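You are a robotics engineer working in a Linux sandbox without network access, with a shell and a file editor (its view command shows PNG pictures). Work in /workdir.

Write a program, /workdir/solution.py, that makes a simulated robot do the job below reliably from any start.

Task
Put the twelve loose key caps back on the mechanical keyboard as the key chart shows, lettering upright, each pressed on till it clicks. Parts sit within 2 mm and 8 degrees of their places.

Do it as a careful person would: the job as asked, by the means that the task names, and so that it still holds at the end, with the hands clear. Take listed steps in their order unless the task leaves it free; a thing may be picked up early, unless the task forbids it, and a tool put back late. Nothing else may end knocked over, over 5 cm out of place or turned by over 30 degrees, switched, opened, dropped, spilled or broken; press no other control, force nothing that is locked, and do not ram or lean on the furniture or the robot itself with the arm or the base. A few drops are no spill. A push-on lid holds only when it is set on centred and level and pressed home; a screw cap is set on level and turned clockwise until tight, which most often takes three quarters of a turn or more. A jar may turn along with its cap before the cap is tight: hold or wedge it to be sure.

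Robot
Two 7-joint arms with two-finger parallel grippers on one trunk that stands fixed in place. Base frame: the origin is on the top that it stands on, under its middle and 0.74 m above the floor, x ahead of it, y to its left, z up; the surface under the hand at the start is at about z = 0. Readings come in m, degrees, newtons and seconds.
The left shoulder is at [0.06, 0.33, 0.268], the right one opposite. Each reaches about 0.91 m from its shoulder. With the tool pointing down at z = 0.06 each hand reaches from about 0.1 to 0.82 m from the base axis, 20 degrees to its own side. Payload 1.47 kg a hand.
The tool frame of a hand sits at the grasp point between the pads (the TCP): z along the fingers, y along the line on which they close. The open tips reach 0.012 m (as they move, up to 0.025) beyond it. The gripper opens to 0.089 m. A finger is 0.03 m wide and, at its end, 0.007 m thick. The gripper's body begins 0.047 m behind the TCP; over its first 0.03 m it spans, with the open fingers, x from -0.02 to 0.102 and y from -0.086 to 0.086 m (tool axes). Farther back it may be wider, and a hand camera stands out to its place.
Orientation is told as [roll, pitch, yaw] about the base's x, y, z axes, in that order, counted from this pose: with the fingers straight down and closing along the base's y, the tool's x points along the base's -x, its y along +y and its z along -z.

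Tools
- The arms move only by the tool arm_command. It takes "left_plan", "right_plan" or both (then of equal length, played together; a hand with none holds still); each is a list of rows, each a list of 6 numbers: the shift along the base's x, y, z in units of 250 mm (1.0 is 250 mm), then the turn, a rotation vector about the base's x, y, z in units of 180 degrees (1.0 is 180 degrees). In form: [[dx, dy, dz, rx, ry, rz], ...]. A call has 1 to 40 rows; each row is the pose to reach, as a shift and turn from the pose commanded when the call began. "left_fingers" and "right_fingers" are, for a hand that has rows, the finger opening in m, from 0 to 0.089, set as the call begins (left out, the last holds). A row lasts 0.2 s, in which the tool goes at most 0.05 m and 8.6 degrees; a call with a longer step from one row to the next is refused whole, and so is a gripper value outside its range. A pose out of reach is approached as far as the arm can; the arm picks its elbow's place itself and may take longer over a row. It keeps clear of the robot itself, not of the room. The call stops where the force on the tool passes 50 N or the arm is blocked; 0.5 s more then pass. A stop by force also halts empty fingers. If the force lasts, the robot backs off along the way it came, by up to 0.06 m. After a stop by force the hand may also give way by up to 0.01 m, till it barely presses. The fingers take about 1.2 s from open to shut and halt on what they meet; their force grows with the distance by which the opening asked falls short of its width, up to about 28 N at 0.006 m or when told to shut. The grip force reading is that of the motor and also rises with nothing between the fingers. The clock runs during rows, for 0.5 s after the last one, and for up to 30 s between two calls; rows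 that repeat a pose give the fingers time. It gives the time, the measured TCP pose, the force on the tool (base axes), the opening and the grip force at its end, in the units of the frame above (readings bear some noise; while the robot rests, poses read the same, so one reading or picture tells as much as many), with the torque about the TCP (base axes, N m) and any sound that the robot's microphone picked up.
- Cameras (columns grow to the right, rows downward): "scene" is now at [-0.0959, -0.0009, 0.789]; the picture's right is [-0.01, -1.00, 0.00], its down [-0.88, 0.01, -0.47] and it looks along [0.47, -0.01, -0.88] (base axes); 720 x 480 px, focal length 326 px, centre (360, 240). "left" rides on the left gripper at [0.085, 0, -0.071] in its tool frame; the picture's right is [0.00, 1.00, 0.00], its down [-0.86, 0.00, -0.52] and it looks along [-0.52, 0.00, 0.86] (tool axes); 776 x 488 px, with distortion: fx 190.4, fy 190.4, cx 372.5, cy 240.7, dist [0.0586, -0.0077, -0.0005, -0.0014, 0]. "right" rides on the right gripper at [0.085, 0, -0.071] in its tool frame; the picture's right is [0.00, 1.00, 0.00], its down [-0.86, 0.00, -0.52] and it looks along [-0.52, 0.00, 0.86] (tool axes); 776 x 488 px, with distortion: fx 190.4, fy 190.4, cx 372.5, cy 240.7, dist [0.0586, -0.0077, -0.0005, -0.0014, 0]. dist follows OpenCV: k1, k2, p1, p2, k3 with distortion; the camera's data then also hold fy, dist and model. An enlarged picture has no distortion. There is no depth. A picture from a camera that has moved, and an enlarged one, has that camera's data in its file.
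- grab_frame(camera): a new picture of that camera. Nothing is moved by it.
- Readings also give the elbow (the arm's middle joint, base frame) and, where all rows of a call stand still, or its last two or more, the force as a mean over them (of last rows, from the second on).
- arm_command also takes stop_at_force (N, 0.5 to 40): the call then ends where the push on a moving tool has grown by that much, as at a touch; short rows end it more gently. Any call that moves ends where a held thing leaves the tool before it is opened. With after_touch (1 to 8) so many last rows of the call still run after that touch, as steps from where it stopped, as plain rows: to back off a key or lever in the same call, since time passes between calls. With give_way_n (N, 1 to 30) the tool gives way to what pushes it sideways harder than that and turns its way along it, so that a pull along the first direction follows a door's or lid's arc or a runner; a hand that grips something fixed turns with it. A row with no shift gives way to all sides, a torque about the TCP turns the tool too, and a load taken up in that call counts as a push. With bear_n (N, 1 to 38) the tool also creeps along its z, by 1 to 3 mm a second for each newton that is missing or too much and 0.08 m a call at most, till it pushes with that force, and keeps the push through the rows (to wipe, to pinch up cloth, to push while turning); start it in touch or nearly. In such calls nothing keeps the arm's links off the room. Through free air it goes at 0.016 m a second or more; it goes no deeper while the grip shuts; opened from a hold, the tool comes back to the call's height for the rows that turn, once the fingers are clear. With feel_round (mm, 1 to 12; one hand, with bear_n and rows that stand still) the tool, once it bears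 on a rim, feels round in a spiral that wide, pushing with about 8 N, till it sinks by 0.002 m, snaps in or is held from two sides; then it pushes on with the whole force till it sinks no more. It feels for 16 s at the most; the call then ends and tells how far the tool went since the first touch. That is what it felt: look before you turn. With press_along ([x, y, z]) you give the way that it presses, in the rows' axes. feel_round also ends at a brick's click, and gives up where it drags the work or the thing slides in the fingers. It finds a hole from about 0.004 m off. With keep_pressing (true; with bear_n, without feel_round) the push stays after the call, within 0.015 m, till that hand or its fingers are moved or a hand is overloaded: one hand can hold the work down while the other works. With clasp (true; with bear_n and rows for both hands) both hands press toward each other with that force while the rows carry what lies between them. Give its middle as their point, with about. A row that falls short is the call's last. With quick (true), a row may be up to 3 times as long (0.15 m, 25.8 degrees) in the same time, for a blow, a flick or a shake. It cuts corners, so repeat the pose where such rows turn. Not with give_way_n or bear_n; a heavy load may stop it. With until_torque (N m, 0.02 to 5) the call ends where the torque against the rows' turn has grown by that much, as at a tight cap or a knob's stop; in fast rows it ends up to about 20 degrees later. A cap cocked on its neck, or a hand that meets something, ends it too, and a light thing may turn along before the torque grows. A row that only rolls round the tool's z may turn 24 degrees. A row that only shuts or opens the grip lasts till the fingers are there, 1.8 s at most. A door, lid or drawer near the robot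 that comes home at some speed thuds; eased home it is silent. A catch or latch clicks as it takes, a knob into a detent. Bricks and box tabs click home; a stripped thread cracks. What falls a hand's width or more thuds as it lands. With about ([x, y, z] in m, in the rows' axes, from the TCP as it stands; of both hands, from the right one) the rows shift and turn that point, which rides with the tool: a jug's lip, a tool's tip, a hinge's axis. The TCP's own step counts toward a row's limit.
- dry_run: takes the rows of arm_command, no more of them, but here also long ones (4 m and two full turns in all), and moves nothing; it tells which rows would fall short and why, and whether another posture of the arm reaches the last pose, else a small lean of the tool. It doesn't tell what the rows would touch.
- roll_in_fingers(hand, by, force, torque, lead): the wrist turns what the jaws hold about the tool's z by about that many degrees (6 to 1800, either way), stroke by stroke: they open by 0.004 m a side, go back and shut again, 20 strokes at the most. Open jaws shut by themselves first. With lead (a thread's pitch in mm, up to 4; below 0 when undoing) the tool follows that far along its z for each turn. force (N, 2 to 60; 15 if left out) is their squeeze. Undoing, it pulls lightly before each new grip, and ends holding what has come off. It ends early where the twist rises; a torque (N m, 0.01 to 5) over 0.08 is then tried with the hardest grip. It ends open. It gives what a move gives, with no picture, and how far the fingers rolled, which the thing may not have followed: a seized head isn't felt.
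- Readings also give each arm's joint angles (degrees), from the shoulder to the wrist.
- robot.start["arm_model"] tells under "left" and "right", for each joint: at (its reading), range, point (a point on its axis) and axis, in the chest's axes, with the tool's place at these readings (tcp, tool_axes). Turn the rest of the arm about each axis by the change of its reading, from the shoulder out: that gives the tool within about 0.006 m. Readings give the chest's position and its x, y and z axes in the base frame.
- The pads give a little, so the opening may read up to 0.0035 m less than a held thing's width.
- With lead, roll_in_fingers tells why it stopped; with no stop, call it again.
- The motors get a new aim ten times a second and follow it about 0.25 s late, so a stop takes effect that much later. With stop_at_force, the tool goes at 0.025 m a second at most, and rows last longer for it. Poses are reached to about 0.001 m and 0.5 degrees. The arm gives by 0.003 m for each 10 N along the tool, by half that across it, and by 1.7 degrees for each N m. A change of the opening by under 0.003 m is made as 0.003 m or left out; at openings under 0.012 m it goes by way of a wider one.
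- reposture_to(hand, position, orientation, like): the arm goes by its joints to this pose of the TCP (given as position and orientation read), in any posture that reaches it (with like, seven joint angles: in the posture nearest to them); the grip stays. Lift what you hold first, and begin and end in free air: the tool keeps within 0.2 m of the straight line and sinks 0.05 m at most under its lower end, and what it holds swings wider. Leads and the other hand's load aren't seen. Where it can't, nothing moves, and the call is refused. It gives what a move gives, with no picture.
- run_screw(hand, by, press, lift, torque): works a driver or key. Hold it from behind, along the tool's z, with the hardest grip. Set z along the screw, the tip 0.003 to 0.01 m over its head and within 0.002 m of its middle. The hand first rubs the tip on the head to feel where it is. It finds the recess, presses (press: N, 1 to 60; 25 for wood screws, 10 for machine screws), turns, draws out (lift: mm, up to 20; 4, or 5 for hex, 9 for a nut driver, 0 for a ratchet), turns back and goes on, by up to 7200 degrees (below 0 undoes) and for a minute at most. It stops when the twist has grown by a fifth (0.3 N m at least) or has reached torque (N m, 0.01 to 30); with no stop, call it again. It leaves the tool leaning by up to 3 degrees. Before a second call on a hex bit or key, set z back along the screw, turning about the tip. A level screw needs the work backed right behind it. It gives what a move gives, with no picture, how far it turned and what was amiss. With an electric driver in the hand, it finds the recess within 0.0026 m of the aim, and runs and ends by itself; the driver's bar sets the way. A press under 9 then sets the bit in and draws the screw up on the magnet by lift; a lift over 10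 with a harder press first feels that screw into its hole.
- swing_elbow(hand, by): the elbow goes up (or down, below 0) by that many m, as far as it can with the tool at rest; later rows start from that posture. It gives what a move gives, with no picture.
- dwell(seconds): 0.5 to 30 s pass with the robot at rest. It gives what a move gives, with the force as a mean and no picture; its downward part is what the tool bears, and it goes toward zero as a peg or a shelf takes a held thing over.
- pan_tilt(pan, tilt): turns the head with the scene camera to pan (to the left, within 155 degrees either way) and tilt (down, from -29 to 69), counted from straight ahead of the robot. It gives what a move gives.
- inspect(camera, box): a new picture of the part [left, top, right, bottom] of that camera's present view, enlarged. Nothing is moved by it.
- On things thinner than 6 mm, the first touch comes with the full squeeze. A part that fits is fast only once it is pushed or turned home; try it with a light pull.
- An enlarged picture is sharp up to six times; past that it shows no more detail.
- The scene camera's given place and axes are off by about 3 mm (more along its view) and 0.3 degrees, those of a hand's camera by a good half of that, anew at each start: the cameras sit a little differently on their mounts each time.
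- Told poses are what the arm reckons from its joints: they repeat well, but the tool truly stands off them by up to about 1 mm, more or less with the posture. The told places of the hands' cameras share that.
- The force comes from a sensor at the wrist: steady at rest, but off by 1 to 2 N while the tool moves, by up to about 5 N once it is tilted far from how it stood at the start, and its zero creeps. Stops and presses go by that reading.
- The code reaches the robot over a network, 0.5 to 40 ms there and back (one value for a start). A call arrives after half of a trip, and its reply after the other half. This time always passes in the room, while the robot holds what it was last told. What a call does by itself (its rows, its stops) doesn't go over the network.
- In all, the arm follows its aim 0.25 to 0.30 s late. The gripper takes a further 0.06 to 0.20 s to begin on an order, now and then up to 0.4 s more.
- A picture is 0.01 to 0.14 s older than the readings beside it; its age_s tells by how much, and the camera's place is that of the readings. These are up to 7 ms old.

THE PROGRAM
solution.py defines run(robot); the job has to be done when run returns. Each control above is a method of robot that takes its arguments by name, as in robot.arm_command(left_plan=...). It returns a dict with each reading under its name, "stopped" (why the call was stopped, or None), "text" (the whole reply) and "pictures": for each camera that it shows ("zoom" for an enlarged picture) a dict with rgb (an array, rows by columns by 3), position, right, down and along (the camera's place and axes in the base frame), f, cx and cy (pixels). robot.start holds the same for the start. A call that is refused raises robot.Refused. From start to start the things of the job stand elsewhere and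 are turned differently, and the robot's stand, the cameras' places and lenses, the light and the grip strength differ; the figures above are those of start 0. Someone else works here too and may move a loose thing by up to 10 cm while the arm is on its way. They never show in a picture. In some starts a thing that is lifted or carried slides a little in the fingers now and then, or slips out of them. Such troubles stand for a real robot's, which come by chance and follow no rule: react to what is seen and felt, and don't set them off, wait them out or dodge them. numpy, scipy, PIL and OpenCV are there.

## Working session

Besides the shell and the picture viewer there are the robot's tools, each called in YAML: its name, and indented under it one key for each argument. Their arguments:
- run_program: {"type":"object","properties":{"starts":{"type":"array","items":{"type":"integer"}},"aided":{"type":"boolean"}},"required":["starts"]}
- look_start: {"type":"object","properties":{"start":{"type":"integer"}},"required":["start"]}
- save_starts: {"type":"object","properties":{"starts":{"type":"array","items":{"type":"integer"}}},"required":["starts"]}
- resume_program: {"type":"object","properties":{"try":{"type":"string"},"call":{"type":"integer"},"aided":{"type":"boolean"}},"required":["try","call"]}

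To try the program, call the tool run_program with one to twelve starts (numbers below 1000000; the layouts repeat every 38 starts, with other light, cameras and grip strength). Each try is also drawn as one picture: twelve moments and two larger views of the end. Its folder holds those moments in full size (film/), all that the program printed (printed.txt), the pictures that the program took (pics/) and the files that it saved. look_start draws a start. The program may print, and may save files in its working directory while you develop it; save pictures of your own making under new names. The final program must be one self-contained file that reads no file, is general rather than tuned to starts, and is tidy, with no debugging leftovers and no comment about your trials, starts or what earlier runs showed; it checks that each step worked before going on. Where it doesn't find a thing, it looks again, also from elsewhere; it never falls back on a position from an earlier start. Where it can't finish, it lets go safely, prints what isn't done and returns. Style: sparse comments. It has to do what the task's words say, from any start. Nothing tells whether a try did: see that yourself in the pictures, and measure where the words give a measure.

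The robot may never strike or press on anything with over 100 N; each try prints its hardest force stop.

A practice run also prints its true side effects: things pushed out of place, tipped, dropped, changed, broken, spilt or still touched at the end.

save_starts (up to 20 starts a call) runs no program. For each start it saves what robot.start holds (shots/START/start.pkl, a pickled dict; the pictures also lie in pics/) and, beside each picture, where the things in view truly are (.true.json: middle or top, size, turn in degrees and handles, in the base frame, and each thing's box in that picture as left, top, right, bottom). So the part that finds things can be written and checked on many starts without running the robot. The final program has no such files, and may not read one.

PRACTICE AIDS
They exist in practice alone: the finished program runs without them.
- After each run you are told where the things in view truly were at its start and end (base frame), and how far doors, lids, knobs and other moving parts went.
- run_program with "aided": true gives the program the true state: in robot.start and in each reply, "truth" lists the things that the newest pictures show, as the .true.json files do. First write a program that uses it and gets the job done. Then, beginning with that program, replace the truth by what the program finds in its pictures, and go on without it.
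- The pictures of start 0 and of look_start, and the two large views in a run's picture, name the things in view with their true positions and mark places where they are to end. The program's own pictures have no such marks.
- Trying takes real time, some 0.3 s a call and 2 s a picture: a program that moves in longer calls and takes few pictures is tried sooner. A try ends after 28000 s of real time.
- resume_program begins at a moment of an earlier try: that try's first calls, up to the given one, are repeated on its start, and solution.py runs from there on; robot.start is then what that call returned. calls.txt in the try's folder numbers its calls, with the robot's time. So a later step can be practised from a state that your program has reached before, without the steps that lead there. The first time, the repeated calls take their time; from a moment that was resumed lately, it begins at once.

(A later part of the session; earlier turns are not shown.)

```bash
cd /workdir && wc -l src/*.py && cat src/p1_geom.py src/p2_arm.py
```

```text
   97 src/p1_geom.py
  326 src/p2_arm.py
  161 src/p3_rig.py
  134 src/p4_legend.py
  152 src/p5_survey.py
   80 src/p6_close.py
   93 src/p7_plan.py
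  329 src/p8_job.py
 1372 total
"""Puts the twelve loose F-row key caps back on the keyboard."""
import functools
import itertools
from dataclasses import dataclass, field

import cv2
import numpy as np
from scipy import ndimage
from scipy.optimize import least_squares
from scipy.sparse.csgraph import dijkstra
from scipy.spatial.transform import Rotation

HANDS = ("left", "right")
UP = np.array([0.0, 0.0, 1.0])
TOOL_DOWN = np.diag([-1.0, 1.0, -1.0])
TIP = 0.025  # fingertips beyond the TCP at a cap's width

# Cap axes: x along the lettering, y toward its top, z up, origin in the middle of the rim.
NUMBERS = range(1, 13)
CAP_WIDTH, CAP_HEIGHT = 0.0181, 0.0116
GRIP_HEIGHT = 0.0055  # fingertips above the rim

# Keyboard axes: x along the rows, y toward the F row, origin under its middle.
PITCH = 0.01905
CASE = np.array([0.362, 0.144, 0.019])
KEY_TOP, SEAT_Z, SLIDER_Z = 0.036, 0.0242, 0.025
ROW_Y = 0.0541
SLOT_X = (np.array([2.5, 3.5, 4.5, 5.5, 7, 8, 9, 10, 11.5, 12.5, 13.5, 14.5]) - 9.125) * PITCH
CHART = np.array([0.42, 0.143, 0.179])


class Trouble(Exception):
    """A step did not work out."""


def turn(axis, degrees):
    return Rotation.from_euler(axis, degrees, degrees=True).as_matrix()


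def rotvec(R):
    return Rotation.from_matrix(R).as_rotvec(degrees=True)


def angle(R):
    return np.degrees(np.arccos(np.clip((np.trace(R, axis1=-2, axis2=-1) - 1) / 2, -1, 1)))


def wrap(degrees):
    return (degrees + 180) % 360 - 180


def norm(v):
    return np.linalg.norm(v, axis=-1)


@dataclass(eq=False)
class Pose:
    p: np.ndarray
    R: np.ndarray

    @staticmethod
    def flat(x, y, yaw, z=0.0):
        return Pose(np.array([x, y, z], float), turn("z", yaw))

    def __mul__(self, other):
        return Pose(self.p + self.R @ other.p, self.R @ other.R)

    def inverse(self):
        return Pose(-self.R.T @ self.p, self.R.T)

    def world(self, points):
        return np.asarray(points) @ self.R.T + self.p

    def local(self, points):
        return (np.asarray(points) - self.p) @ self.R

    def shifted(self, by):
        return Pose(self.p + by, self.R)

    @property
    def yaw(self):
        return np.degrees(np.arctan2(self.R[1, 0], self.R[0, 0]))


def box_distance(points, low, high):
    d = np.maximum(np.asarray(low) - points, points - np.asarray(high))
    return norm(np.maximum(d, 0)) + np.minimum(d.max(-1), 0)


def capsule_distance(points, a, b, radius):
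    """Distances (..., points, capsules) from points to the capsules' skins."""
    d = b - a
    length2 = np.maximum((d * d).sum(-1), 1e-9)[..., None, :]
    along = points @ np.swapaxes(d, -1, -2) - (a * d).sum(-1)[..., None, :]
    t = np.clip(along / length2, 0, 1)
    far2 = (points ** 2).sum(-1)[..., None] - 2 * points @ np.swapaxes(a, -1, -2) + (a * a).sum(-1)[..., None, :]
    return np.sqrt(np.maximum(far2 + t * (t * length2 - 2 * along), 0)) - radius


# ---------------------------------------------------------------- the robot's body

# Capsules (link, end, end, radius), from the shoulder, with the arm stretched upward.
ARM_SHAPE = [
    (0, (0, 0, -0.25), (0, 0, -0.06), 0.047),
    (0, (0, 0, -0.285), (0, 0, -0.285), 0.068),
    (0, (-0.085, -0.015, -0.243), (-0.085, 0.015, -0.243), 0.014),
    (0, (-0.06, -0.015, -0.243), (-0.06, 0.015, -0.243), 0.016),
    (1, (0, -0.012, 0), (0, 0.03, 0), 0.05),
    (2, (0, 0.092, -0.008), (0, 0.092, 0.115), 0.042),
    (2, (0, 0.06, 0.115), (0, 0, 0.115), 0.046),
    (2, (0, 0, 0.115), (0, 0, 0.19), 0.044),
    (3, (0, 0, 0.19), (0.03, 0.03, 0.285), 0.042),
    (3, (0.0525, 0.025, 0.293), (0.0525, -0.04, 0.293), 0.046),
    (4, (0.0525, -0.082, 0.293), (-0.025, -0.082, 0.355), 0.038),
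    (4, (-0.025, -0.06, 0.355), (-0.025, 0, 0.355), 0.042),
    (4, (-0.025, 0, 0.355), (-0.025, 0, 0.48), 0.042),
    (5, (-0.025, 0, 0.48), (-0.025, -0.01, 0.52), 0.04),
    (5, (-0.025, -0.035, 0.53), (-0.025, -0.052, 0.635), 0.031),
    (6, (-0.025, 0.008, 0.635), (-0.102, 0.008, 0.635), 0.043),
    (6, (-0.04, 0, 0.65), (-0.101, 0, 0.69), 0.036),
    (6, (-0.101, 0, 0.64), (-0.101, 0, 0.715), 0.038),
]
MAST_SHAPE = [
    ((0, 0, 0), (0, 0, 0.01), 0.055),
    ((0, 0, 0.04), (0, 0, 0.07), 0.04),
    ((-0.08, -0.013, 0.098), (0.06, -0.013, 0.098), 0.016),
    ((-0.08, 0.013, 0.098), (0.06, 0.013, 0.098), 0.016),
    ((-0.005, 0, 0.11), (-0.135, 0, 0.76), 0.022),
]
HEAD_SHAPE = [((-0.13, -0.04, 0.81), (-0.13, 0.04, 0.81), 0.07)]


def gripper_shape(width):
    """Capsules (end, end, radius) in the tool's axes."""
    half = width / 2
    tip = TIP - 0.055 + np.sqrt(0.055 ** 2 - (half - 0.009) ** 2)
    shape = [
        ((0.005, -0.028, -0.07), (0.005, 0.028, -0.07), 0.025),
        ((0.002, -0.022, -0.098), (0.002, 0.022, -0.098), 0.03),
        ((0, -0.012, -0.127), (0, 0.012, -0.127), 0.036),
        ((-0.011, -0.04, -0.055), (-0.011, 0.04, -0.055), 0.01),
        ((0.021, -0.04, -0.055), (0.021, 0.04, -0.055), 0.01),
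        ((0, -0.045, -0.165), (0, -0.045, -0.165), 0.012),
        ((0.092, 0, -0.082), (0.092, 0, -0.082), 0.022),
        ((0.04, 0, -0.12), (0.075, 0, -0.098), 0.009),
    ]
    for s in (-1, 1):
        knuckle = (0, s * (0.05 + 0.33 * width), -0.045)
        for x, y, z, r in ((0.0125, 0.0035, 0.0035, 0.0035), (0.01, 0.007, 0.018, 0.007),
                           (0.01, 0.007, 0.031, 0.007), (0.008, 0.009, 0.046, 0.01)):
            shape.append(((-x, s * (half + y), tip - z), (x, s * (half + y), tip - z), r))
        shape += [((0, s * (half + 0.02), tip - 0.052), knuckle, 0.007),
                  (knuckle, (0, s * 0.05, -0.066), 0.007),
                  ((-0.045, s * 0.007, -0.091), (-0.045, s * 0.007, -0.107), 0.014)]
    return shape


def stack(shape):
    return [np.array(column, float) for column in zip(*shape)]


def balls_along(a, b, radius):
    """Fills capsules with balls; gives their middles and the capsule of each."""
    counts = np.ceil(norm(b - a) / np.maximum(radius, 0.009)).astype(int) + 1
    return (np.concatenate([np.linspace(*ends) for ends in zip(a, b, counts)]),
            np.repeat(np.arange(len(a)), counts))


class Arm:
    """Kinematics and shape of one arm; joint angles are in degrees, one row per posture."""

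    def __init__(self, model, chest):
        points, axes = np.array(model["point"], float), np.array(model["axis"], float)
        axes /= norm(axes)[:, None]
        tool = Pose(np.array(model["tcp"], float), np.array(model["tool_axes"], float).T)
        for j, at in enumerate(model["at"]):
            R = Rotation.from_rotvec(-at * axes[j], degrees=True).as_matrix()
            back = Pose(points[j] - R @ points[j], R)
            points[j + 1:], axes[j + 1:], tool = back.world(points[j + 1:]), axes[j + 1:] @ R.T, back * tool
        self.points, self.axes = points + chest, axes
        self.tool0 = Pose(tool.p + chest, Rotation.from_matrix(tool.R).as_matrix())
        self.shoulder = self.points[0]
        self.skew = np.array([np.cross(np.eye(3), axis) for axis in axes])
        self.sign = np.where(axes[:, 2] < -0.5, -1.0, 1.0)
        self.low, self.high = np.array(model["range"], float).T
        self.shapes = {}

    def links(self, q):
        q = np.radians(np.atleast_2d(q))[:, :, None, None]
        steps = np.eye(3) + np.sin(q) * self.skew + (1 - np.cos(q)) * (self.skew @ self.skew)
        R, t = np.empty((len(q), 8, 3, 3)), np.zeros((len(q), 8, 3))
        R[:, 0] = np.eye(3)
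        for j in range(7):
            R[:, j + 1] = R[:, j] @ steps[:, j]
            t[:, j + 1] = t[:, j] + (R[:, j] - R[:, j + 1]) @ self.points[j]
        return R, t

    def tools(self, q):
        R, t = self.links(q)
        return R[:, 7] @ self.tool0.p + t[:, 7], R[:, 7] @ self.tool0.R

    def tool(self, q):
        p, R = self.tools(q)
        return Pose(p[0], R[0])

    def solve(self, p, R, q, steps=16):
        """Damped least squares from the postures q; gives the results and which of them are there."""
        q = np.array(np.atleast_2d(q), float)
        for _ in range(steps):
            turns, t = self.links(q)
            at, axes_now = turns[:, 7] @ self.tool0.p + t[:, 7], turns[:, 7] @ self.tool0.R
            error = np.hstack([p - at, 0.15 * np.cross(axes_now, R, axis=-2).sum(-1)])
            axes = (turns[:, :7] @ self.axes[..., None])[..., 0]
            pivots = (turns[:, :7] @ self.points[..., None])[..., 0] + t[:, :7]
            J = np.concatenate([np.cross(axes, at[:, None] - pivots), 0.3 * axes], 2)
            J[(q <= self.low + 2) | (q >= self.high - 2)] *= 0.05
            step = np.degrees(J @ np.linalg.solve(J.swapaxes(1, 2) @ J + 1e-4 * np.eye(6), error[..., None]))[..., 0]
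            step *= 25 / np.maximum(np.abs(step).max(1, keepdims=True), 25)
            q = np.clip(q + step, self.low + 2, self.high - 2)
        return q, (norm(error) < 5e-4) & (angle(axes_now.swapaxes(1, 2) @ R) < 1)

    def postures(self, poses, swivels=(0, -30, 30), wrists=(1,)):
        """Postures for these tool poses, with the index of the pose that each reaches."""
        index, swivel, wrist = np.array(list(itertools.product(range(len(poses)), swivels, wrists))).T
        p, R = np.array([x.p for x in poses])[index], np.array([x.R for x in poses])[index]
        reach = p - 0.25 * R[:, :, 2] - self.shoulder
        radius = norm(reach[:, :2])
        q = np.zeros((len(p), 7))
        q[:, 0] = wrap(np.degrees(np.arctan2(reach[:, 1], reach[:, 0])) - swivel)
        q[:, 1] = np.interp(radius, [0.2, 0.5, 0.75], [-25, 20, 60])
        q[:, 2] = swivel
        q[:, 3] = np.interp(radius, [0.2, 0.5, 0.75], [175, 120, 50])
        rest = self.links(q * self.sign)[0][:, 4].swapaxes(1, 2) @ R @ self.tool0.R.T
        q[:, 4] = np.degrees(np.arctan2(wrist * rest[:, 1, 2], wrist * rest[:, 0, 2]))
        q[:, 5] = wrist * np.degrees(np.arccos(np.clip(rest[:, 2, 2], -1, 1)))
        q[:, 6] = np.degrees(np.arctan2(wrist * rest[:, 2, 1], -wrist * rest[:, 2, 0]))
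        q, there = self.solve(p, R, np.clip(q * self.sign, self.low + 3, self.high - 3))
        return q[there], index[there]

    def legs(self, start, goal):
        """Splits a joint move until the tool keeps near a straight line in each part."""
        path = self.tools(np.linspace(start, goal, 11))[0]
        sag = min(path[0, 2], path[-1, 2]) - path[:, 2].min()
        if norm(path - np.linspace(path[0], path[-1], 11)).max() < 0.12 and sag < 0.03:
            return [goal]
        return self.legs(start, (start + goal) / 2) + self.legs((start + goal) / 2, goal)

    def shape(self, width):
        key = round(width, 3)
        if key not in self.shapes:
            link, a, b, radius = stack(ARM_SHAPE)
            hand_a, hand_b, hand_radius = stack(gripper_shape(key))
            link = np.r_[link, [7] * len(hand_a)].astype(int)
            a = np.r_[a + self.shoulder, self.tool0.world(hand_a)]
            b = np.r_[b + self.shoulder, self.tool0.world(hand_b)]
            radius = np.r_[radius, hand_radius]
            self.shapes[key] = link, a, b, radius, *balls_along(a, b, radius)
        return self.shapes[key]

    @staticmethod
    def carry(frames, link, points):
        R, t = frames
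        return np.concatenate([points[link == j] @ R[:, j].swapaxes(1, 2) + t[:, j, None] for j in range(8)], 1)

    def capsules(self, q, width):
        link, a, b, radius, _, _ = self.shape(width)
        frames = self.links(q)
        return self.carry(frames, link, a), self.carry(frames, link, b), radius, link

    def balls(self, q, width):
        link, _, _, radius, middles, owner = self.shape(width)
        return self.carry(self.links(q), link[owner], middles), radius[owner], link[owner]


class Room:
    """What stands on and round the desk."""

    CELL = 0.005
    CORNER = np.array([-0.25, -1.15])
    GRID = (230, 460)
    CLUTTER_HEIGHT = 0.32

    def __init__(self):
        self.desk = self.keyboard = self.chart = self.clutter = None

    def cells(self):
        i, j = np.indices(self.GRID)
        return np.dstack([i * self.CELL + self.CORNER[0], j * self.CELL + self.CORNER[1], np.zeros(self.GRID)])

    def index(self, points):
        ij = np.rint((points[..., :2] - self.CORNER) / self.CELL).astype(int)
        return np.clip(ij[..., 0], 0, self.GRID[0] - 1), np.clip(ij[..., 1], 0, self.GRID[1] - 1)

    def to_keyboard(self, points):
        local = self.keyboard.local(points)
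        half = CASE / 2
        return np.minimum(box_distance(local, [-half[0], -half[1], -1], [half[0], half[1], CASE[2]]),
                          box_distance(local, [-0.174, -0.064, 0], [0.174, 0.064, KEY_TOP]))

    def to_chart(self, points):
        x, y, z = np.moveaxis(np.abs(self.chart.local(points)), -1, 0)
        half, height = CHART[1] / 2, CHART[2]
        face = (y * height + (z - height) * half) / np.hypot(half, height)
        d = np.stack([x - CHART[0] / 2, np.maximum(face, z - height)], -1)
        return norm(np.maximum(d, 0)) + np.minimum(d.max(-1), 0)

    def to_things(self, points):
        d = np.full(points.shape[:-1], 1.0)
        if self.keyboard is not None:
            d = np.minimum(d, self.to_keyboard(points))
        if self.chart is not None:
            d = np.minimum(d, self.to_chart(points) - 0.003)
        return d

    def to_walls(self, points):
        (_, right), (back, left) = self.desk
        return np.minimum(back - points[..., 0], np.minimum(points[..., 1] - right, left - points[..., 1]))

    def on_desk(self, points, margin=0.012):
        inside = (self.to_walls(points) > margin) & (points[..., 0] > self.desk[0, 0] + margin)
        return inside & (self.to_clutter(points) > margin)

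    def to_clutter(self, points):
        if self.clutter is None:
            return np.full(points.shape[:-1], 1.0)
        return np.hypot(self.clutter[self.index(points)], np.maximum(points[..., 2] - self.CLUTTER_HEIGHT, 0))


class Space:
    """Clearances of one arm's postures from the room and from the rest of the robot."""

    def __init__(self, arm, room, width, fixed, caps=(), laden=False):
        self.arm, self.room, self.width, self.fixed, self.laden = arm, room, width, fixed, laden
        self.caps = np.reshape(caps, (-1, 3))
        self.rng = np.random.default_rng(0)

    def from_room(self, middles, radius, link):
        """Room left by the balls; the fingers may come closer to things than the arm may."""
        finger = (radius < 0.0075)
        spare = np.where(link < 7, 0.015, np.where(finger, 0.0, 0.003))
        d = np.minimum(self.room.to_things(middles) - spare, self.room.to_walls(middles) - 0.005)
        d = np.minimum(d, np.where(link > 2, self.room.to_clutter(middles) - 0.005, 1))
        d = np.minimum(d, middles[..., 2] + np.where(finger, 0.008, -spare))
        low = middles[..., 2] - radius < 0.05
        if len(self.caps) and low.any():
            d[low] = np.minimum(d[low], norm(middles[low][:, None] - self.caps).min(1) - 0.012)
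        return (d - radius).min(-1)

    def gripper(self, poses):
        """Clearances (room, robot) of the bare gripper at these poses."""
        a, b, radius = stack(gripper_shape(self.width) + [((0, 0, -0.16), (0, 0, -0.24), 0.038)])
        middles, owner = balls_along(a, b, radius)
        middles, radius = np.array([pose.world(middles) for pose in poses]), radius[owner]
        a, b, thick, link = self.arm.capsules(np.zeros(7), self.width)
        base = [np.r_[own[link == 0], rest] for own, rest in zip((a[0], b[0], thick), self.fixed)]
        return (self.from_room(middles, radius, np.full(len(radius), 7)),
                (capsule_distance(middles, *base).min(2) - radius).min(1))

    def clearances(self, q):
        """Clearances (room, robot) of these postures."""
        middles, radius, link = self.arm.balls(q, self.width)
        middles, radius, link = middles[:, link > 1], radius[link > 1], link[link > 1]
        room = self.from_room(middles, radius, link)
        if self.laden:
            p, R = self.arm.tools(q)
            room = np.minimum(room, self.from_room((p + TIP * R[:, :, 2])[:, None], np.array([0.011]), np.array([7])))
        robot = (capsule_distance(middles, *self.fixed).min(2) - radius).min(1)
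        a, b, thick, part = self.arm.capsules(q, self.width)
        for moving, met in ((link > 4, part < 3), (link == 7, (part == 3) | (part == 4))):
            d = capsule_distance(middles[:, moving], a[:, met], b[:, met], thick[met]).min(2)
            robot = np.minimum(robot, (d - radius[moving]).min(1))
        return room, robot

    def route(self, start, goal):
        """Postures that lead from start to goal in straight, clear joint moves."""
        wanted = np.array([0.018, 0.03])[:, None]
        ends = np.array([start, goal])
        tight = np.minimum(np.array(self.clearances(ends)) - 0.002, wanted)
        end_tools = self.arm.tools(ends)[0]

        def clear(q):
            off = norm(self.arm.tools(q)[0][:, None] - end_tools) + 0.001 * np.abs(q[:, None] - ends).max(2)
            needed = np.minimum((tight[:, None] + 0.1 * np.maximum(off - 0.02, 0)).min(2), wanted)
            return (np.array(self.clearances(q)) >= needed).all(0)

        def joined(a, b):
            line = np.linspace(a, b, int(np.ceil(np.abs(b - a) @ [.4, .4, .25, .25, .1, .1, .1] / 1.2)) + 2)
            return clear(line[::5]).all() and clear(line).all()

        if joined(start, goal):
            return [goal]
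        nodes, known = ends, {}
        for scatter in (12, 25, 45):
            fresh = self.samples(ends, scatter)
            nodes = np.r_[nodes, fresh[clear(fresh)]]
            cost = norm((nodes[:, None] - nodes) * [1.5, 1.5, 1, 1, 0.7, 0.7, 0.4]) + 20
            for (i, j), good in known.items():
                cost[i, j] = cost[j, i] = cost[i, j] if good else np.inf
            for _ in range(150):
                lengths, before = dijkstra(cost, indices=0, return_predecessors=True)
                if np.isinf(lengths[1]):
                    break
                path = [1]
                while path[-1]:
                    path.append(before[path[-1]])
                for i, j in zip(path, path[1:]):
                    if (i, j) not in known:
                        known[i, j] = known[j, i] = joined(nodes[i], nodes[j])
                    if not known[i, j]:
                        cost[i, j] = cost[j, i] = np.inf
                        break
                else:
                    return list(nodes[path[-2::-1]])
        return None

    def samples(self, ends, scatter):
        rng = self.rng
        between = ends[0] + np.clip(rng.uniform(-0.2, 1.2, (90, 1)), 0, 1) * (ends[1] - ends[0])
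        p, R = self.arm.tools(between[:50])
        p += rng.normal(0, scatter / 500, p.shape) + UP * rng.uniform(0, scatter / 100, (len(p), 1))
        raised = self.arm.solve(p, R, between[:50], 8)[0]
        loose = between[50:] + rng.normal(0, scatter, (40, 7)) - [0, scatter / 2, 0, scatter, 0, 0, 0]
        return np.clip(np.r_[raised, loose], self.arm.low + 4, self.arm.high - 4)
```

```bash
cd /workdir && cat src/p3_rig.py src/p4_legend.py
```

```text
# ---------------------------------------------------------------- the robot's controls

class View:
    """A picture together with its camera."""

    def __init__(self, picture):
        self.rgb = np.ascontiguousarray(picture["rgb"], np.uint8)
        R = Rotation.from_matrix(np.c_[picture["right"], picture["down"], picture["along"]]).as_matrix()
        self.eye = Pose(np.array(picture["position"], float), R)
        self.focal = np.array([picture["f"], picture.get("fy", picture["f"])])
        self.centre = np.array([picture["cx"], picture["cy"]]) - 0.5
        self.lens = picture.get("dist", np.zeros(5))
        self.size = np.array(self.rgb.shape[1::-1])

    def project(self, points):
        local = self.eye.local(points)
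        x, y = np.moveaxis(local[..., :2] / np.maximum(local[..., 2:], 1e-4), -1, 0)
        k1, k2, p1, p2, _ = self.lens
        r2 = np.minimum(x * x + y * y, 5.5)
        bend = 1 + k1 * r2 + k2 * r2 * r2
        bent = np.stack([x * (bend + 2 * p1 * y) + p2 * (r2 + 2 * x * x),
                         y * (bend + 2 * p2 * x) + p1 * (r2 + 2 * y * y)], -1)
        return np.where(local[..., 2:] > 1e-3, bent * self.focal + self.centre, -1e4)

    def shows(self, points, border=2):
        pixels = self.project(points)
        return ((pixels >= border) & (pixels <= self.size - 1 - border)).all(-1)

    def sample(self, points, image=None):
        """The picture's values at a grid of points."""
        pixels = np.clip(self.project(points), -1e4, 1e4).astype(np.float32)
        return cv2.remap(self.rgb if image is None else image, pixels[..., 0], pixels[..., 1], cv2.INTER_LINEAR,
                         borderMode=cv2.BORDER_REPLICATE)

    def gray(self):
        return self.rgb.mean(2, dtype=np.float32)

    def shade(self, points):
        pixels = np.moveaxis(self.project(points)[..., ::-1], -1, 0)
        return ndimage.map_coordinates(self.gray, pixels, float, order=1, mode="nearest")

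    def grain(self, points):
        """The width of a pixel at these points."""
        return self.eye.local(points)[..., 2] / self.focal[0]

    def rays(self, pixels):
        """Directions of these pixels of an enlarged picture."""
        flat = (np.asarray(pixels) - self.centre) / self.focal
        return np.concatenate([flat, np.ones_like(flat[..., :1])], -1) @ self.eye.R.T

    def on_level(self, pixels, z):
        rays = self.rays(pixels)
        return self.eye.p + rays * (z - self.eye.p[2]) / np.minimum(rays[..., 2:], -1e-6)


class Rig:
    """The robot's controls, in terms of poses."""

    def __init__(self, robot):
        self.robot, self.state = robot, robot.start
        chest = np.array(robot.start["chest position"])
        self.arms = {hand: Arm(robot.start["arm_model"][hand], chest) for hand in HANDS}
        self.aim = {hand: self.pose(hand) for hand in HANDS}
        self.plain = {name: View(picture) for name, picture in robot.start["pictures"].items()}
        self.mounts = {hand: self.pose(hand).inverse() * self.plain[hand].eye for hand in HANDS}

    def pose(self, hand):
        R = Rotation.from_euler("xyz", self.state[hand + "_orientation"], degrees=True).as_matrix()
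        return Pose(np.array(self.state[hand + "_position"], float), R @ TOOL_DOWN)

    def joints(self, hand):
        return np.array(self.state[hand + "_joint angles"], float)

    def width(self, hand):
        return self.state[hand + "_width"]

    def force(self, hand):
        return np.array(self.state[hand + "_force"], float)

    def body(self, hand):
        """Capsules of everything on the robot but this hand's arm."""
        other = HANDS[hand == "left"]
        a, b, radius, _ = self.arms[other].capsules(self.joints(other), self.width(other))
        return [np.r_[x, y] for x, y in zip((a[0], b[0], radius), stack(MAST_SHAPE + HEAD_SHAPE))]

    def balls(self):
        """The whole robot as balls: middles and radii."""
        a, b, radius = stack(MAST_SHAPE)
        middles, owner = balls_along(a, b, radius)
        parts = [(middles, radius[owner])]
        for hand in HANDS:
            middles, radius, _ = self.arms[hand].balls(self.joints(hand), self.width(hand))
            parts.append((middles[0], radius))
        return [np.concatenate(column) for column in zip(*parts)]

    def move(self, hand, goal, step=0.03, rest=0, fingers=None, **options):
        """Moves the tool in a straight line; tells why it stopped short, if it did."""
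        aim = self.aim[hand]
        shift, swing = goal.p - aim.p, rotvec(goal.R @ aim.R.T)
        count = int(np.clip(np.ceil(max(norm(shift) / step, norm(swing) / 7)), 1, 40 - rest))
        rows = np.minimum(np.arange(1, count + rest + 1) / count, 1)[:, None] * np.r_[shift / 0.25, swing / 180]
        if fingers is not None:
            options[hand + "_fingers"] = fingers
        self.state = self.robot.arm_command(**{hand + "_plan": rows.tolist()}, **options)
        stopped = self.state["stopped"]
        self.aim[hand] = self.pose(hand) if stopped or norm(self.pose(hand).p - goal.p) > 0.012 else goal
        return stopped

    def shift(self, hand, by, **options):
        return self.move(hand, self.aim[hand].shifted(by), **options)

    def grip(self, hand, width):
        self.move(hand, self.aim[hand], rest=2 + int(abs(width - self.width(hand)) / 0.013), fingers=width)

    def settle(self, hand, goal, within=0.0002):
        for _ in range(3):
            now, aim = self.pose(hand), self.aim[hand]
            if norm(goal.p - now.p) < within and angle(goal.R @ now.R.T) < 0.6:
                break
            self.move(hand, Pose(aim.p + goal.p - now.p, goal.R @ now.R.T @ aim.R), rest=1)

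    def reposture(self, hand, q, goal):
        orientation = Rotation.from_matrix(goal.R @ TOOL_DOWN).as_euler("xyz", degrees=True)
        try:
            self.state = self.robot.reposture_to(hand=hand, position=goal.p.tolist(),
                                                 orientation=orientation.tolist(), like=q.tolist())
        except self.robot.Refused as refusal:
            raise Trouble(f"the {hand} arm finds no way: {refusal}") from None
        self.aim[hand] = self.pose(hand) if self.state["stopped"] else goal
        return self.state["stopped"]

    def turn_head(self, pan, tilt):
        self.state = self.robot.pan_tilt(pan=float(pan), tilt=float(tilt))
        self.plain["scene"] = self.look("scene")

    def camera(self, name):
        """The plain view's camera as it stands now."""
        if name in HANDS:
            self.plain[name].eye = self.pose(name) * self.mounts[name]
        return self.plain[name]

    def placed(self, name, view):
        if name in HANDS:
            view.eye.p = self.pose(name).world(self.mounts[name].p)
        return view

    def look(self, name):
        return self.placed(name, View(self.robot.grab_frame(camera=name)["pictures"][name]))

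    def look_at(self, name, points):
        """An enlarged picture that holds these points."""
        camera = self.camera(name)
        pixels = camera.project(np.reshape(points, (-1, 3)))
        low, high = pixels.min(0), pixels.max(0)
        half = camera.size / 2 * np.clip(((high - low + 8) / camera.size).max(), 1 / 6, 1)
        middle = np.clip((low + high) / 2, half, camera.size - half)
        box = np.rint(np.r_[middle - half, middle + half]).astype(int).tolist()
        return self.placed(name, View(self.robot.inspect(camera=name, box=box)["pictures"]["zoom"]))


# ---------------------------------------------------------------- reading the caps

# Outlines of the bold sans lettering, in hundredths of the type size.
GLYPHS = {
    "F": "57,69 7,69 7,0 21,0 21,25 56,25 56,36 21,36 21,58 57,58",
    "0": "25,70 18,68 13,65 8,58 4,43 4,26 7,13 13,4 23,-1 33,-1 43,4 49,14 52,29 52,42 49,56 45,63 40,67 35,69"
         " / 27,59 31,58 35,55 38,44 37,22 35,13 30,10 26,10 22,13 19,20 18,27 19,51 22,56",
    "1": "24,69 7,58 7,47 24,57 24,10 7,10 7,0 53,0 53,10 37,10 37,69",
    "2": "13,67 6,60 4,50 17,49 21,57 27,59 32,58 35,54 35,48 30,40 15,26 6,16 3,10 3,0 51,0 51,11 19,11 24,18"
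         " 43,35 47,40 50,49 48,60 42,67 32,70 21,70",
    "3": "19,69 12,66 7,61 4,51 17,50 21,57 26,59 31,58 35,55 36,50 35,44 30,41 20,40 20,30 35,27 38,22 37,15"
         " 34,12 28,10 21,12 16,20 2,19 7,7 15,1 25,-1 38,0 48,6 52,15 52,22 49,28 45,32 38,35 44,38 48,43 50,48"
         " 49,58 46,64 38,69 28,70",
    "4": "31,69 2,25 2,14 33,14 33,0 46,0 46,14 55,14 55,24 46,24 46,69 / 33,55 33,24 13,24",
    "5": "7,69 4,31 17,31 24,35 30,35 36,31 38,22 35,14 29,10 22,11 18,14 16,19 3,18 5,10 10,4 18,0 29,-1 39,1"
         " 46,6 51,13 53,24 51,33 45,41 38,45 26,46 18,42 19,58 48,58 48,69",
    "6": "24,70 15,66 7,56 4,44 4,25 7,12 13,4 20,0 33,-1 43,3 49,9 52,19 51,32 45,41 36,45 25,44 17,39 18,48"
         " 21,55 27,59 33,58 37,52 50,54 46,63 40,68 34,70"
         " / 26,34 34,32 38,25 38,19 36,14 33,11 29,10 22,13 18,21 19,29 22,33",
    "7": "4,69 4,58 38,58 22,32 15,11 14,0 28,0 32,22 40,39 51,58 51,69",
    "8": "20,69 10,64 5,56 5,49 10,39 15,36 9,32 5,27 3,21 3,13 7,6 15,1 23,-1 38,0 46,5 51,13 52,21 51,26 48,31"
         " 40,36 48,43 50,48 50,55 47,63 39,68 31,70 / 24,30 32,30 37,26 37,15 32,9 24,9 18,13 17,23 19,28"
         " / 26,60 32,59 36,54 36,45 34,42 29,40 22,42 19,47 20,56 22,59",
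    "9": "30,70 19,69 11,65 7,60 4,50 4,42 6,35 9,30 13,26 19,24 27,24 38,29 36,17 30,10 23,10 17,17 5,15 6,10"
         " 11,4 15,1 22,-1 35,0 42,5 49,14 52,28 51,46 47,59 40,67"
         " / 26,59 31,58 34,56 37,47 36,38 28,34 22,36 19,39 18,45 19,54 23,58",
}
INK_CELL, INK_SIZE = 0.00005, 401
TOP = UP * CAP_HEIGHT


def grid(xs, ys, z=0.0):
    x, y = np.meshgrid(xs, ys)
    return np.dstack([x, y, np.full_like(x, z)])


def span(half, step):
    return np.arange(-round(half / step), round(half / step) + 1) * step


def standardise(values):
    values = values - values.mean(-1, keepdims=True)
    return values / (norm(values)[..., None] + 1e-6)


@functools.cache
def ink_map(number, blur):
    outlines, advance = [], 0
    for letter in f"F{number}":
        for outline in GLYPHS[letter].split("/"):
            outlines.append(np.array([point.split(",") for point in outline.split()], float) + [advance, 0])
        advance += 61.1 if letter == "F" else 55.6
    heights = np.concatenate(outlines)[:, 1]
    scale = min(0.00687 / np.ptp(heights), 0.0119 / advance)
    middle = [advance / 2, (heights.max() + heights.min()) / 2]
    fine = [(((outline - middle) * scale + [0, 0.00067]) / INK_CELL + INK_SIZE / 2) * 4 - 0.5 for outline in outlines]
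    image = cv2.fillPoly(np.zeros((INK_SIZE * 4,) * 2, np.float32), [np.rint(x).astype(np.int32) for x in fine], 1)
    image = cv2.resize(image, (INK_SIZE,) * 2, interpolation=cv2.INTER_AREA)
    return cv2.GaussianBlur(image, (0, 0), blur / INK_CELL)


def ink_at(number, blur, points):
    cells = np.moveaxis(points[..., 1::-1], -1, 0) / INK_CELL + INK_SIZE // 2
    return ndimage.map_coordinates(ink_map(number, round(blur, 4)), cells, order=1)


@functools.cache
def legend_bank():
    """Every legend at every turn, on a disc of half-millimetre cells."""
    points = grid(span(0.0065, 0.0005), span(0.0065, 0.0005))
    disc, yaws = norm(points) < 0.0066, np.arange(0, 360, 10)
    bank = [[-ink_at(number, 0.0004, points[disc] @ turn("z", yaw)) for yaw in yaws] for number in NUMBERS]
    return disc, yaws, standardise(np.array(bank, np.float32))


@dataclass
class Reading:
    number: int
    pose: Pose
    score: float
    lead: float = 0.0


def align(view, pose, points, shades, slack):
    """Moves a pattern, within its slack (mm and degrees, own axes), till it lies on the picture's."""
    points, shades = points.reshape(-1, 3), standardise(shades.ravel())
    free = np.diag(np.array(slack, float))[np.nonzero(slack)]

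    def moved(x):
        by = x @ free
        return pose * Pose(by[:3] / 1000, Rotation.from_rotvec(by[3:], degrees=True).as_matrix())

    def misfit(x):
        return np.r_[standardise(view.shade(moved(x).world(points))) - shades, 0.01 * x]

    def slope(x):
        return np.array([(misfit(x + d) - misfit(x - d)) / 0.04 for d in 0.02 * np.eye(len(x))]).T

    fit = least_squares(misfit, np.zeros(len(free)), slope, method="lm", xtol=1e-3, ftol=1e-3, max_nfev=30)
    return moved(fit.x), 1 - (fit.fun[:len(shades)] ** 2).sum() / 2


def fit_legend(view, pose, number, slack=(3, 3, 0, 0, 0, 10)):
    grain = view.grain(pose.world(TOP))
    step = max(0.00015, 0.6 * grain)
    points = grid(span(0.0062, step), span(0.005, step) + 0.0006)
    top, score = align(view, pose.shifted(pose.R @ TOP), points, -ink_at(number, max(0.0001, 0.8 * grain), points), slack)
    return Reading(number, top.shifted(-top.R @ TOP), score)


def read_cap(view, guess, reach=0.005):
    """The legend that shows best in the plane of the guessed cap's top, within reach of its middle."""
    disc, yaws, bank = legend_bank()
    steps = span(reach + 0.0065, 0.0005)
    fine = (steps[:, None] + span(0.00017, 0.00017)).ravel()
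    patch = cv2.resize(view.sample(guess.world(grid(fine, fine, CAP_HEIGHT)), view.gray), (len(steps),) * 2,
                       interpolation=cv2.INTER_AREA)
    windows = np.lib.stride_tricks.sliding_window_view(patch, disc.shape)[:, :, disc]
    contrast = windows.std(-1) / (windows.mean(-1) + 1)
    scores = np.tensordot(bank, standardise(windows), (2, 2)) * np.minimum(contrast / 0.08, 1)
    best = scores.reshape(len(NUMBERS), -1).max(1)
    readings = []
    for n in np.argsort(-best)[:4]:
        if best[n] > max(0.5, best.max() - 0.12):
            k, row, column = np.unravel_index(scores[n].argmax(), scores[n].shape)
            x, y = steps[np.array([column, row]) + len(disc) // 2]
            readings.append(fit_legend(view, guess * Pose.flat(x, y, yaws[k]), NUMBERS[n]))
    readings.sort(key=lambda reading: -reading.score)
    if not readings or readings[0].score < 0.72:
        return None
    readings[0].lead = readings[0].score - readings[1].score if len(readings) > 1 else 0.1
    return readings[0]
```

```bash
cd /workdir && cat src/p5_survey.py src/p6_close.py
```

```text
# ---------------------------------------------------------------- finding things on the desk

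# Keys in pitches: row's middle, from, to, brightness.
KEYS = [(y, 0, 15, 0.6) for y in (1.2, 0.2, -0.8, -1.8, -2.8)] + [
    (1.2, 0, 13, 1), (0.2, 1.5, 13.5, 1), (-0.8, 1.75, 12.75, 1), (-1.8, 2.25, 12.25, 1), (-2.8, 3.75, 10, 1),
    (2.8, 0, 1, 1), (-1.8, 16.25, 17.25, 1)] + [(y, 15.25, 18.25, 1) for y in (2.8, 1.2, 0.2, -2.8)]


def blueness(view):
    rgb = cv2.GaussianBlur(view.rgb.astype(np.float32), (0, 0), 0.7) + 4
    return np.log(rgb[..., 2] / rgb[..., 0])


def desk_tint(view):
    points = grid(span(0.3, 0.01) + 0.3, span(0.55, 0.01))
    values = view.sample(points, blueness(view))[view.shows(points)]
    return np.median(values[np.abs(values - np.percentile(values, 85)) < 0.1])


def disc(radius):
    return cv2.getStructuringElement(cv2.MORPH_ELLIPSE, (2 * radius + 1,) * 2)


def unhidden(eye, points, balls):
    """Which points no ball hides from the eye."""
    middles, radius = balls
    towards, far = middles - eye, norm(middles - eye)
    keep = far > radius + 0.012
    towards, edge = (towards / far[:, None])[keep], np.sqrt(1 - (radius[keep] / far[keep]) ** 2)
    rays = (points - eye).reshape(-1, 3).astype(np.float32)
    rays /= norm(rays)[:, None]
    clear = [(part @ towards.T.astype(np.float32) < edge).all(1) for part in np.array_split(rays, len(rays) // 4000 + 1)]
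    return np.concatenate(clear).reshape(points.shape[:-1])


def unblocked(eye, points, room):
    """Which points neither the keyboard nor the chart hides from the eye."""
    rays = (eye - points) / (eye[2] - points[..., 2:])
    heights = (0.002, 0.012, 0.025, 0.05, 0.08, 0.11, 0.14, 0.16, 0.172)
    return np.all([room.to_things(points + rays * height) > 0.003 for height in heights if height < eye[2]], 0)


class Sight:
    """A plain picture of the desk, with what the robot hid of it."""

    def __init__(self, view, tint, balls):
        self.view, self.balls = view, balls
        self.off_desk = tint - blueness(view)

    def open(self, points):
        seen = self.view.shows(points)
        seen[seen] = unhidden(self.view.eye.p, points[seen], self.balls)
        return seen

    def desk(self, points):
        return (np.abs(self.view.sample(points, self.off_desk)) < 0.13) & self.view.shows(points)

    def bare(self, points):
        """Whether nothing but the desk shows at all these points."""
        return bool(self.view.shows(points).all() and (self.view.sample(points, self.off_desk) < 0.07).all())

    def spots(self, room):
        """Places of the small things that lie on the desk."""
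        points = cv2.resize(room.cells(), None, fx=2, fy=2, interpolation=cv2.INTER_LINEAR) + TOP / 2
        off = np.clip(self.view.sample(points, self.off_desk), 0, 0.3)
        small = cv2.GaussianBlur(cv2.morphologyEx(off, cv2.MORPH_TOPHAT, disc(8)), (0, 0), 2)
        peaks = (small == cv2.dilate(small, disc(6))) & (small > 0.06)
        points = points[peaks][np.argsort(-small[peaks])]
        return points[self.open(points) & unblocked(self.view.eye.p, points, room) & room.on_desk(points)]


def measure_desk(room, sights):
    """Takes the desk's far and side edges as walls."""
    points = room.cells()
    desk = cv2.morphologyEx(np.any([sight.desk(points) for sight in sights], 0).astype(np.uint8),
                            cv2.MORPH_OPEN, disc(2))
    xs, ys = points[desk.sum(1) > 12, 0, 0], points[0, desk.sum(0) > 12, 1]
    if not len(xs) or not len(ys):
        raise Trouble("the desk is not in view")
    room.desk = np.array([[xs.min(), ys.min()], [xs.max(), ys.max()]])


def scan(image, pattern, cell, middle, yaws):
    """Where the pattern matches best in a square top view round this middle: score and pose."""
    best, half = (-1.0, None), (len(image) - 1) / 2
    for yaw in yaws:
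        turned = cv2.warpAffine(image, cv2.getRotationMatrix2D((half, half), float(yaw), 1), image.shape)
        scores = cv2.matchTemplate(turned, pattern, cv2.TM_CCOEFF_NORMED)
        _, score, _, corner = cv2.minMaxLoc(scores)
        if score > best[0]:
            offset = (corner + (np.array(pattern.shape[::-1]) - 1) / 2 - half) * cell
            best = score, Pose.flat(*middle[:2], yaw) * Pose.flat(*offset, 0)
    return best


def keyboard_pattern(cell):
    points = grid(span(0.178, cell), span(0.068, cell), KEY_TOP - 0.003)
    x, y = points[..., 0] / PITCH + 9.125, points[..., 1] / PITCH
    shades, soft = np.zeros(x.shape, np.float32), max(cell, 0.005) / PITCH
    for row, begin, end, level in KEYS:
        inside = np.minimum(np.minimum(x - begin, end - x), 0.52 - np.abs(y - row))
        shades = np.maximum(shades, level * np.clip(inside / soft + 0.4, 0, 1))
    return points, shades.astype(np.float32)


def fit_keyboard(view, guess):
    points, shades = keyboard_pattern(0.002)
    return align(view, guess, points, shades, (10, 10, 0, 0, 0, 4))


def find_keyboard(views, middle, reach):
    """Score, pose and view of the best match within reach of this middle."""
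    cell, found = 0.006, []
    points = grid(span(reach, cell) + middle[0], span(reach, cell) + middle[1], KEY_TOP)
    grain = np.random.default_rng(0).normal(0, 6, points.shape[:2]).astype(np.float32)
    for view in views:
        image = view.sample(points, cv2.GaussianBlur(view.gray, (0, 0), 1)) + grain
        _, guess = scan(image, keyboard_pattern(cell)[1], cell, middle, range(0, 360, 5))
        pose, score = fit_keyboard(view, guess)
        found.append((score, pose, view))
    return max(found, key=lambda match: match[0])


def covered(room, sights, points):
    """1 where something covers the desk in every sight, -1 where the desk shows, 0 where it is hidden."""
    seen = [sight.open(points) & unblocked(sight.view.eye.p, points, room) for sight in sights]
    desk = np.any([sight.desk(points) for sight in sights], 0)
    return np.where(desk, -1, np.any(seen, 0)).astype(np.float32)


def find_chart(room, sights):
    """The tent card behind the keyboard, by the front and the ends of its foot."""
    cell, middle = 0.003, room.keyboard.world([0, 0.25, 0])
    room.chart = None
    points = grid(span(0.42, cell) + middle[0], span(0.42, cell) + middle[1])
    image = np.where(room.to_keyboard(points) < 0.02, -1, covered(room, sights, points)).astype(np.float32)
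    foot = grid(span(CHART[0] / 2 + 0.03, cell), span(0.03, cell))
    pattern = np.float32((np.abs(foot[..., 0]) < CHART[0] / 2) & (foot[..., 1] > 0))
    score, front = scan(cv2.GaussianBlur(image, (0, 0), 1), pattern, cell, middle, room.keyboard.yaw + span(40, 1))
    if score > 0.75:
        room.chart = front * Pose.flat(0, CHART[1] / 2, 0)
    return score


def map_clutter(room, sights):
    points = room.cells()
    room.clutter = None
    things = (covered(room, sights, points) > 0) & room.on_desk(points) & (room.to_things(points) > 0.015)
    things = cv2.morphologyEx(things.astype(np.uint8), cv2.MORPH_OPEN, disc(4))
    room.clutter = np.minimum(cv2.distanceTransform(1 - things, cv2.DIST_L2, 5) * room.CELL, 1)


# ---------------------------------------------------------------- close looks with a hand's camera

# Outline of a finger in mm, y from its pad: end, end, outward.
FINGER_EDGES = [
    ((14.4, 3, 24.4), (14.4, 6.6, 24.4), (0, 0, 1.5)),
    ((14.4, 7.5, 22.6), (14.4, 7.5, 7.6), (0, 1, 0)),
    ((14.4, 8.2, 5.8), (14.4, 10.4, 5.8), (0, 0, 1.5)),
    ((14.4, 11.5, 3.6), (14.4, 11.5, -3.4), (0, 1, 0)),
    ((10.4, 0, 24.1), (-7.6, 0, 24.1), (0, -1, 0)),
]


def finger_outline(width):
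    """Points on both fingers' edges and their outward directions, in the tool's axes."""
    points = np.concatenate([np.linspace(a, b, 8) for a, b, _ in FINGER_EDGES]) / 1000 + [0, width / 2, 0]
    outward = np.repeat([edge[2] for edge in FINGER_EDGES], 8, 0)
    return np.r_[points, points * [1, -1, 1]], np.r_[outward, outward * [1, -1, 1]]


def camera_error(view, tool, width):
    """How far the camera stands from its supposed place, by the fingers, and the share of their outline seen."""
    points, outward = finger_outline(width)
    points, outward, error = tool.world(points), outward @ tool.R.T, np.zeros(3)
    for reach, step, gap, gain in ((0.008, 0.0008, 0.0007, 3), (0.001, 0.0002, 0.0002, 0.3),
                                   (0.0002, 0.00005, 0.00012, 0.3)):
        errors = error + np.array(list(itertools.product(span(reach, step), repeat=3)))
        seen = points - errors[:, None]
        dark = view.shade(points - error - 0.001 * outward).mean() + 10
        contrast = (view.shade(seen + gap * outward) - view.shade(seen - gap * outward)) / dark
        best = np.tanh(gain * contrast).sum(1).argmax()
        error = errors[best]
    return error, (contrast[best] > 0.08).mean()


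def slot_pose(keyboard, number):
    return keyboard * Pose.flat(SLOT_X[number - 1], ROW_Y, 0, SEAT_Z)


def find_stems(view, keyboard):
    """Middles of the red switch stems that show along the F row, in the keyboard's axes."""
    cell = float(np.clip(view.grain(keyboard.world([0, ROW_Y, SLIDER_Z])), 0.0002, 0.0003))
    local = grid(span(0.17, cell), span(0.025, cell) + ROW_Y, SLIDER_Z)
    points = keyboard.world(local)
    rgb = cv2.GaussianBlur(view.sample(points).astype(np.float32), (0, 0), 1)
    shown = view.shows(points)
    red = (rgb[..., 0] - np.maximum(rgb[..., 1], rgb[..., 2]) > 0.25 * rgb[..., 0] + 4) & shown
    red = cv2.morphologyEx(red.astype(np.uint8), cv2.MORPH_CLOSE, disc(round(0.001 / cell)))
    labels, count = ndimage.label(ndimage.binary_fill_holes(red))
    cut = set(labels[cv2.erode(shown.astype(np.uint8), disc(1), borderValue=0) == 0])
    stems = []
    for label, box in enumerate(ndimage.find_objects(labels), 1):
        blob = local[box][labels[box] == label]
        if label not in cut and 28e-6 < len(blob) * cell ** 2 < 75e-6 and 0.006 < np.ptp(blob[:, 0]) < 0.011:
            stems.append(blob.mean(0))
    return np.reshape(stems, (-1, 3))


def fit_row(view, keyboard, empty):
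    """The keyboard's pose by the stems in view, and the numbers of their slots; None if they don't fit."""
    stems = find_stems(view, keyboard)
    rays = keyboard.world(stems) - view.eye.p
    steep = norm(rays[:, :2]) < -0.85 * rays[:, 2]
    stems, rays = stems[steep], rays[steep]
    numbers = np.abs(stems[:, :1] - SLOT_X).argmin(1) + 1
    slots = np.c_[SLOT_X[numbers - 1], np.tile([ROW_Y, SLIDER_Z], (len(numbers), 1))]
    if not len(stems) or not set(numbers) <= set(empty) or norm(stems - slots).max() > 0.008:
        return None
    pivot = Pose(slots.mean(0) * [1, 1, 0], np.eye(3))

    def moved(x):
        return keyboard * pivot * Pose.flat(x[0] * 0.005, x[1] * 0.005, x[3] * 0.5, x[2] * 0.001) * pivot.inverse()

    def misfit(x):
        to_slots = moved(x).world(slots) - view.eye.p
        return np.r_[(to_slots - rays * to_slots[:, 2:] / rays[:, 2:])[:, :2].ravel() / 0.00015, x]

    fit = least_squares(misfit, np.zeros(4))
    return (moved(fit.x), set(numbers)) if np.abs(fit.fun[:-4]).max() < 6 else None
```

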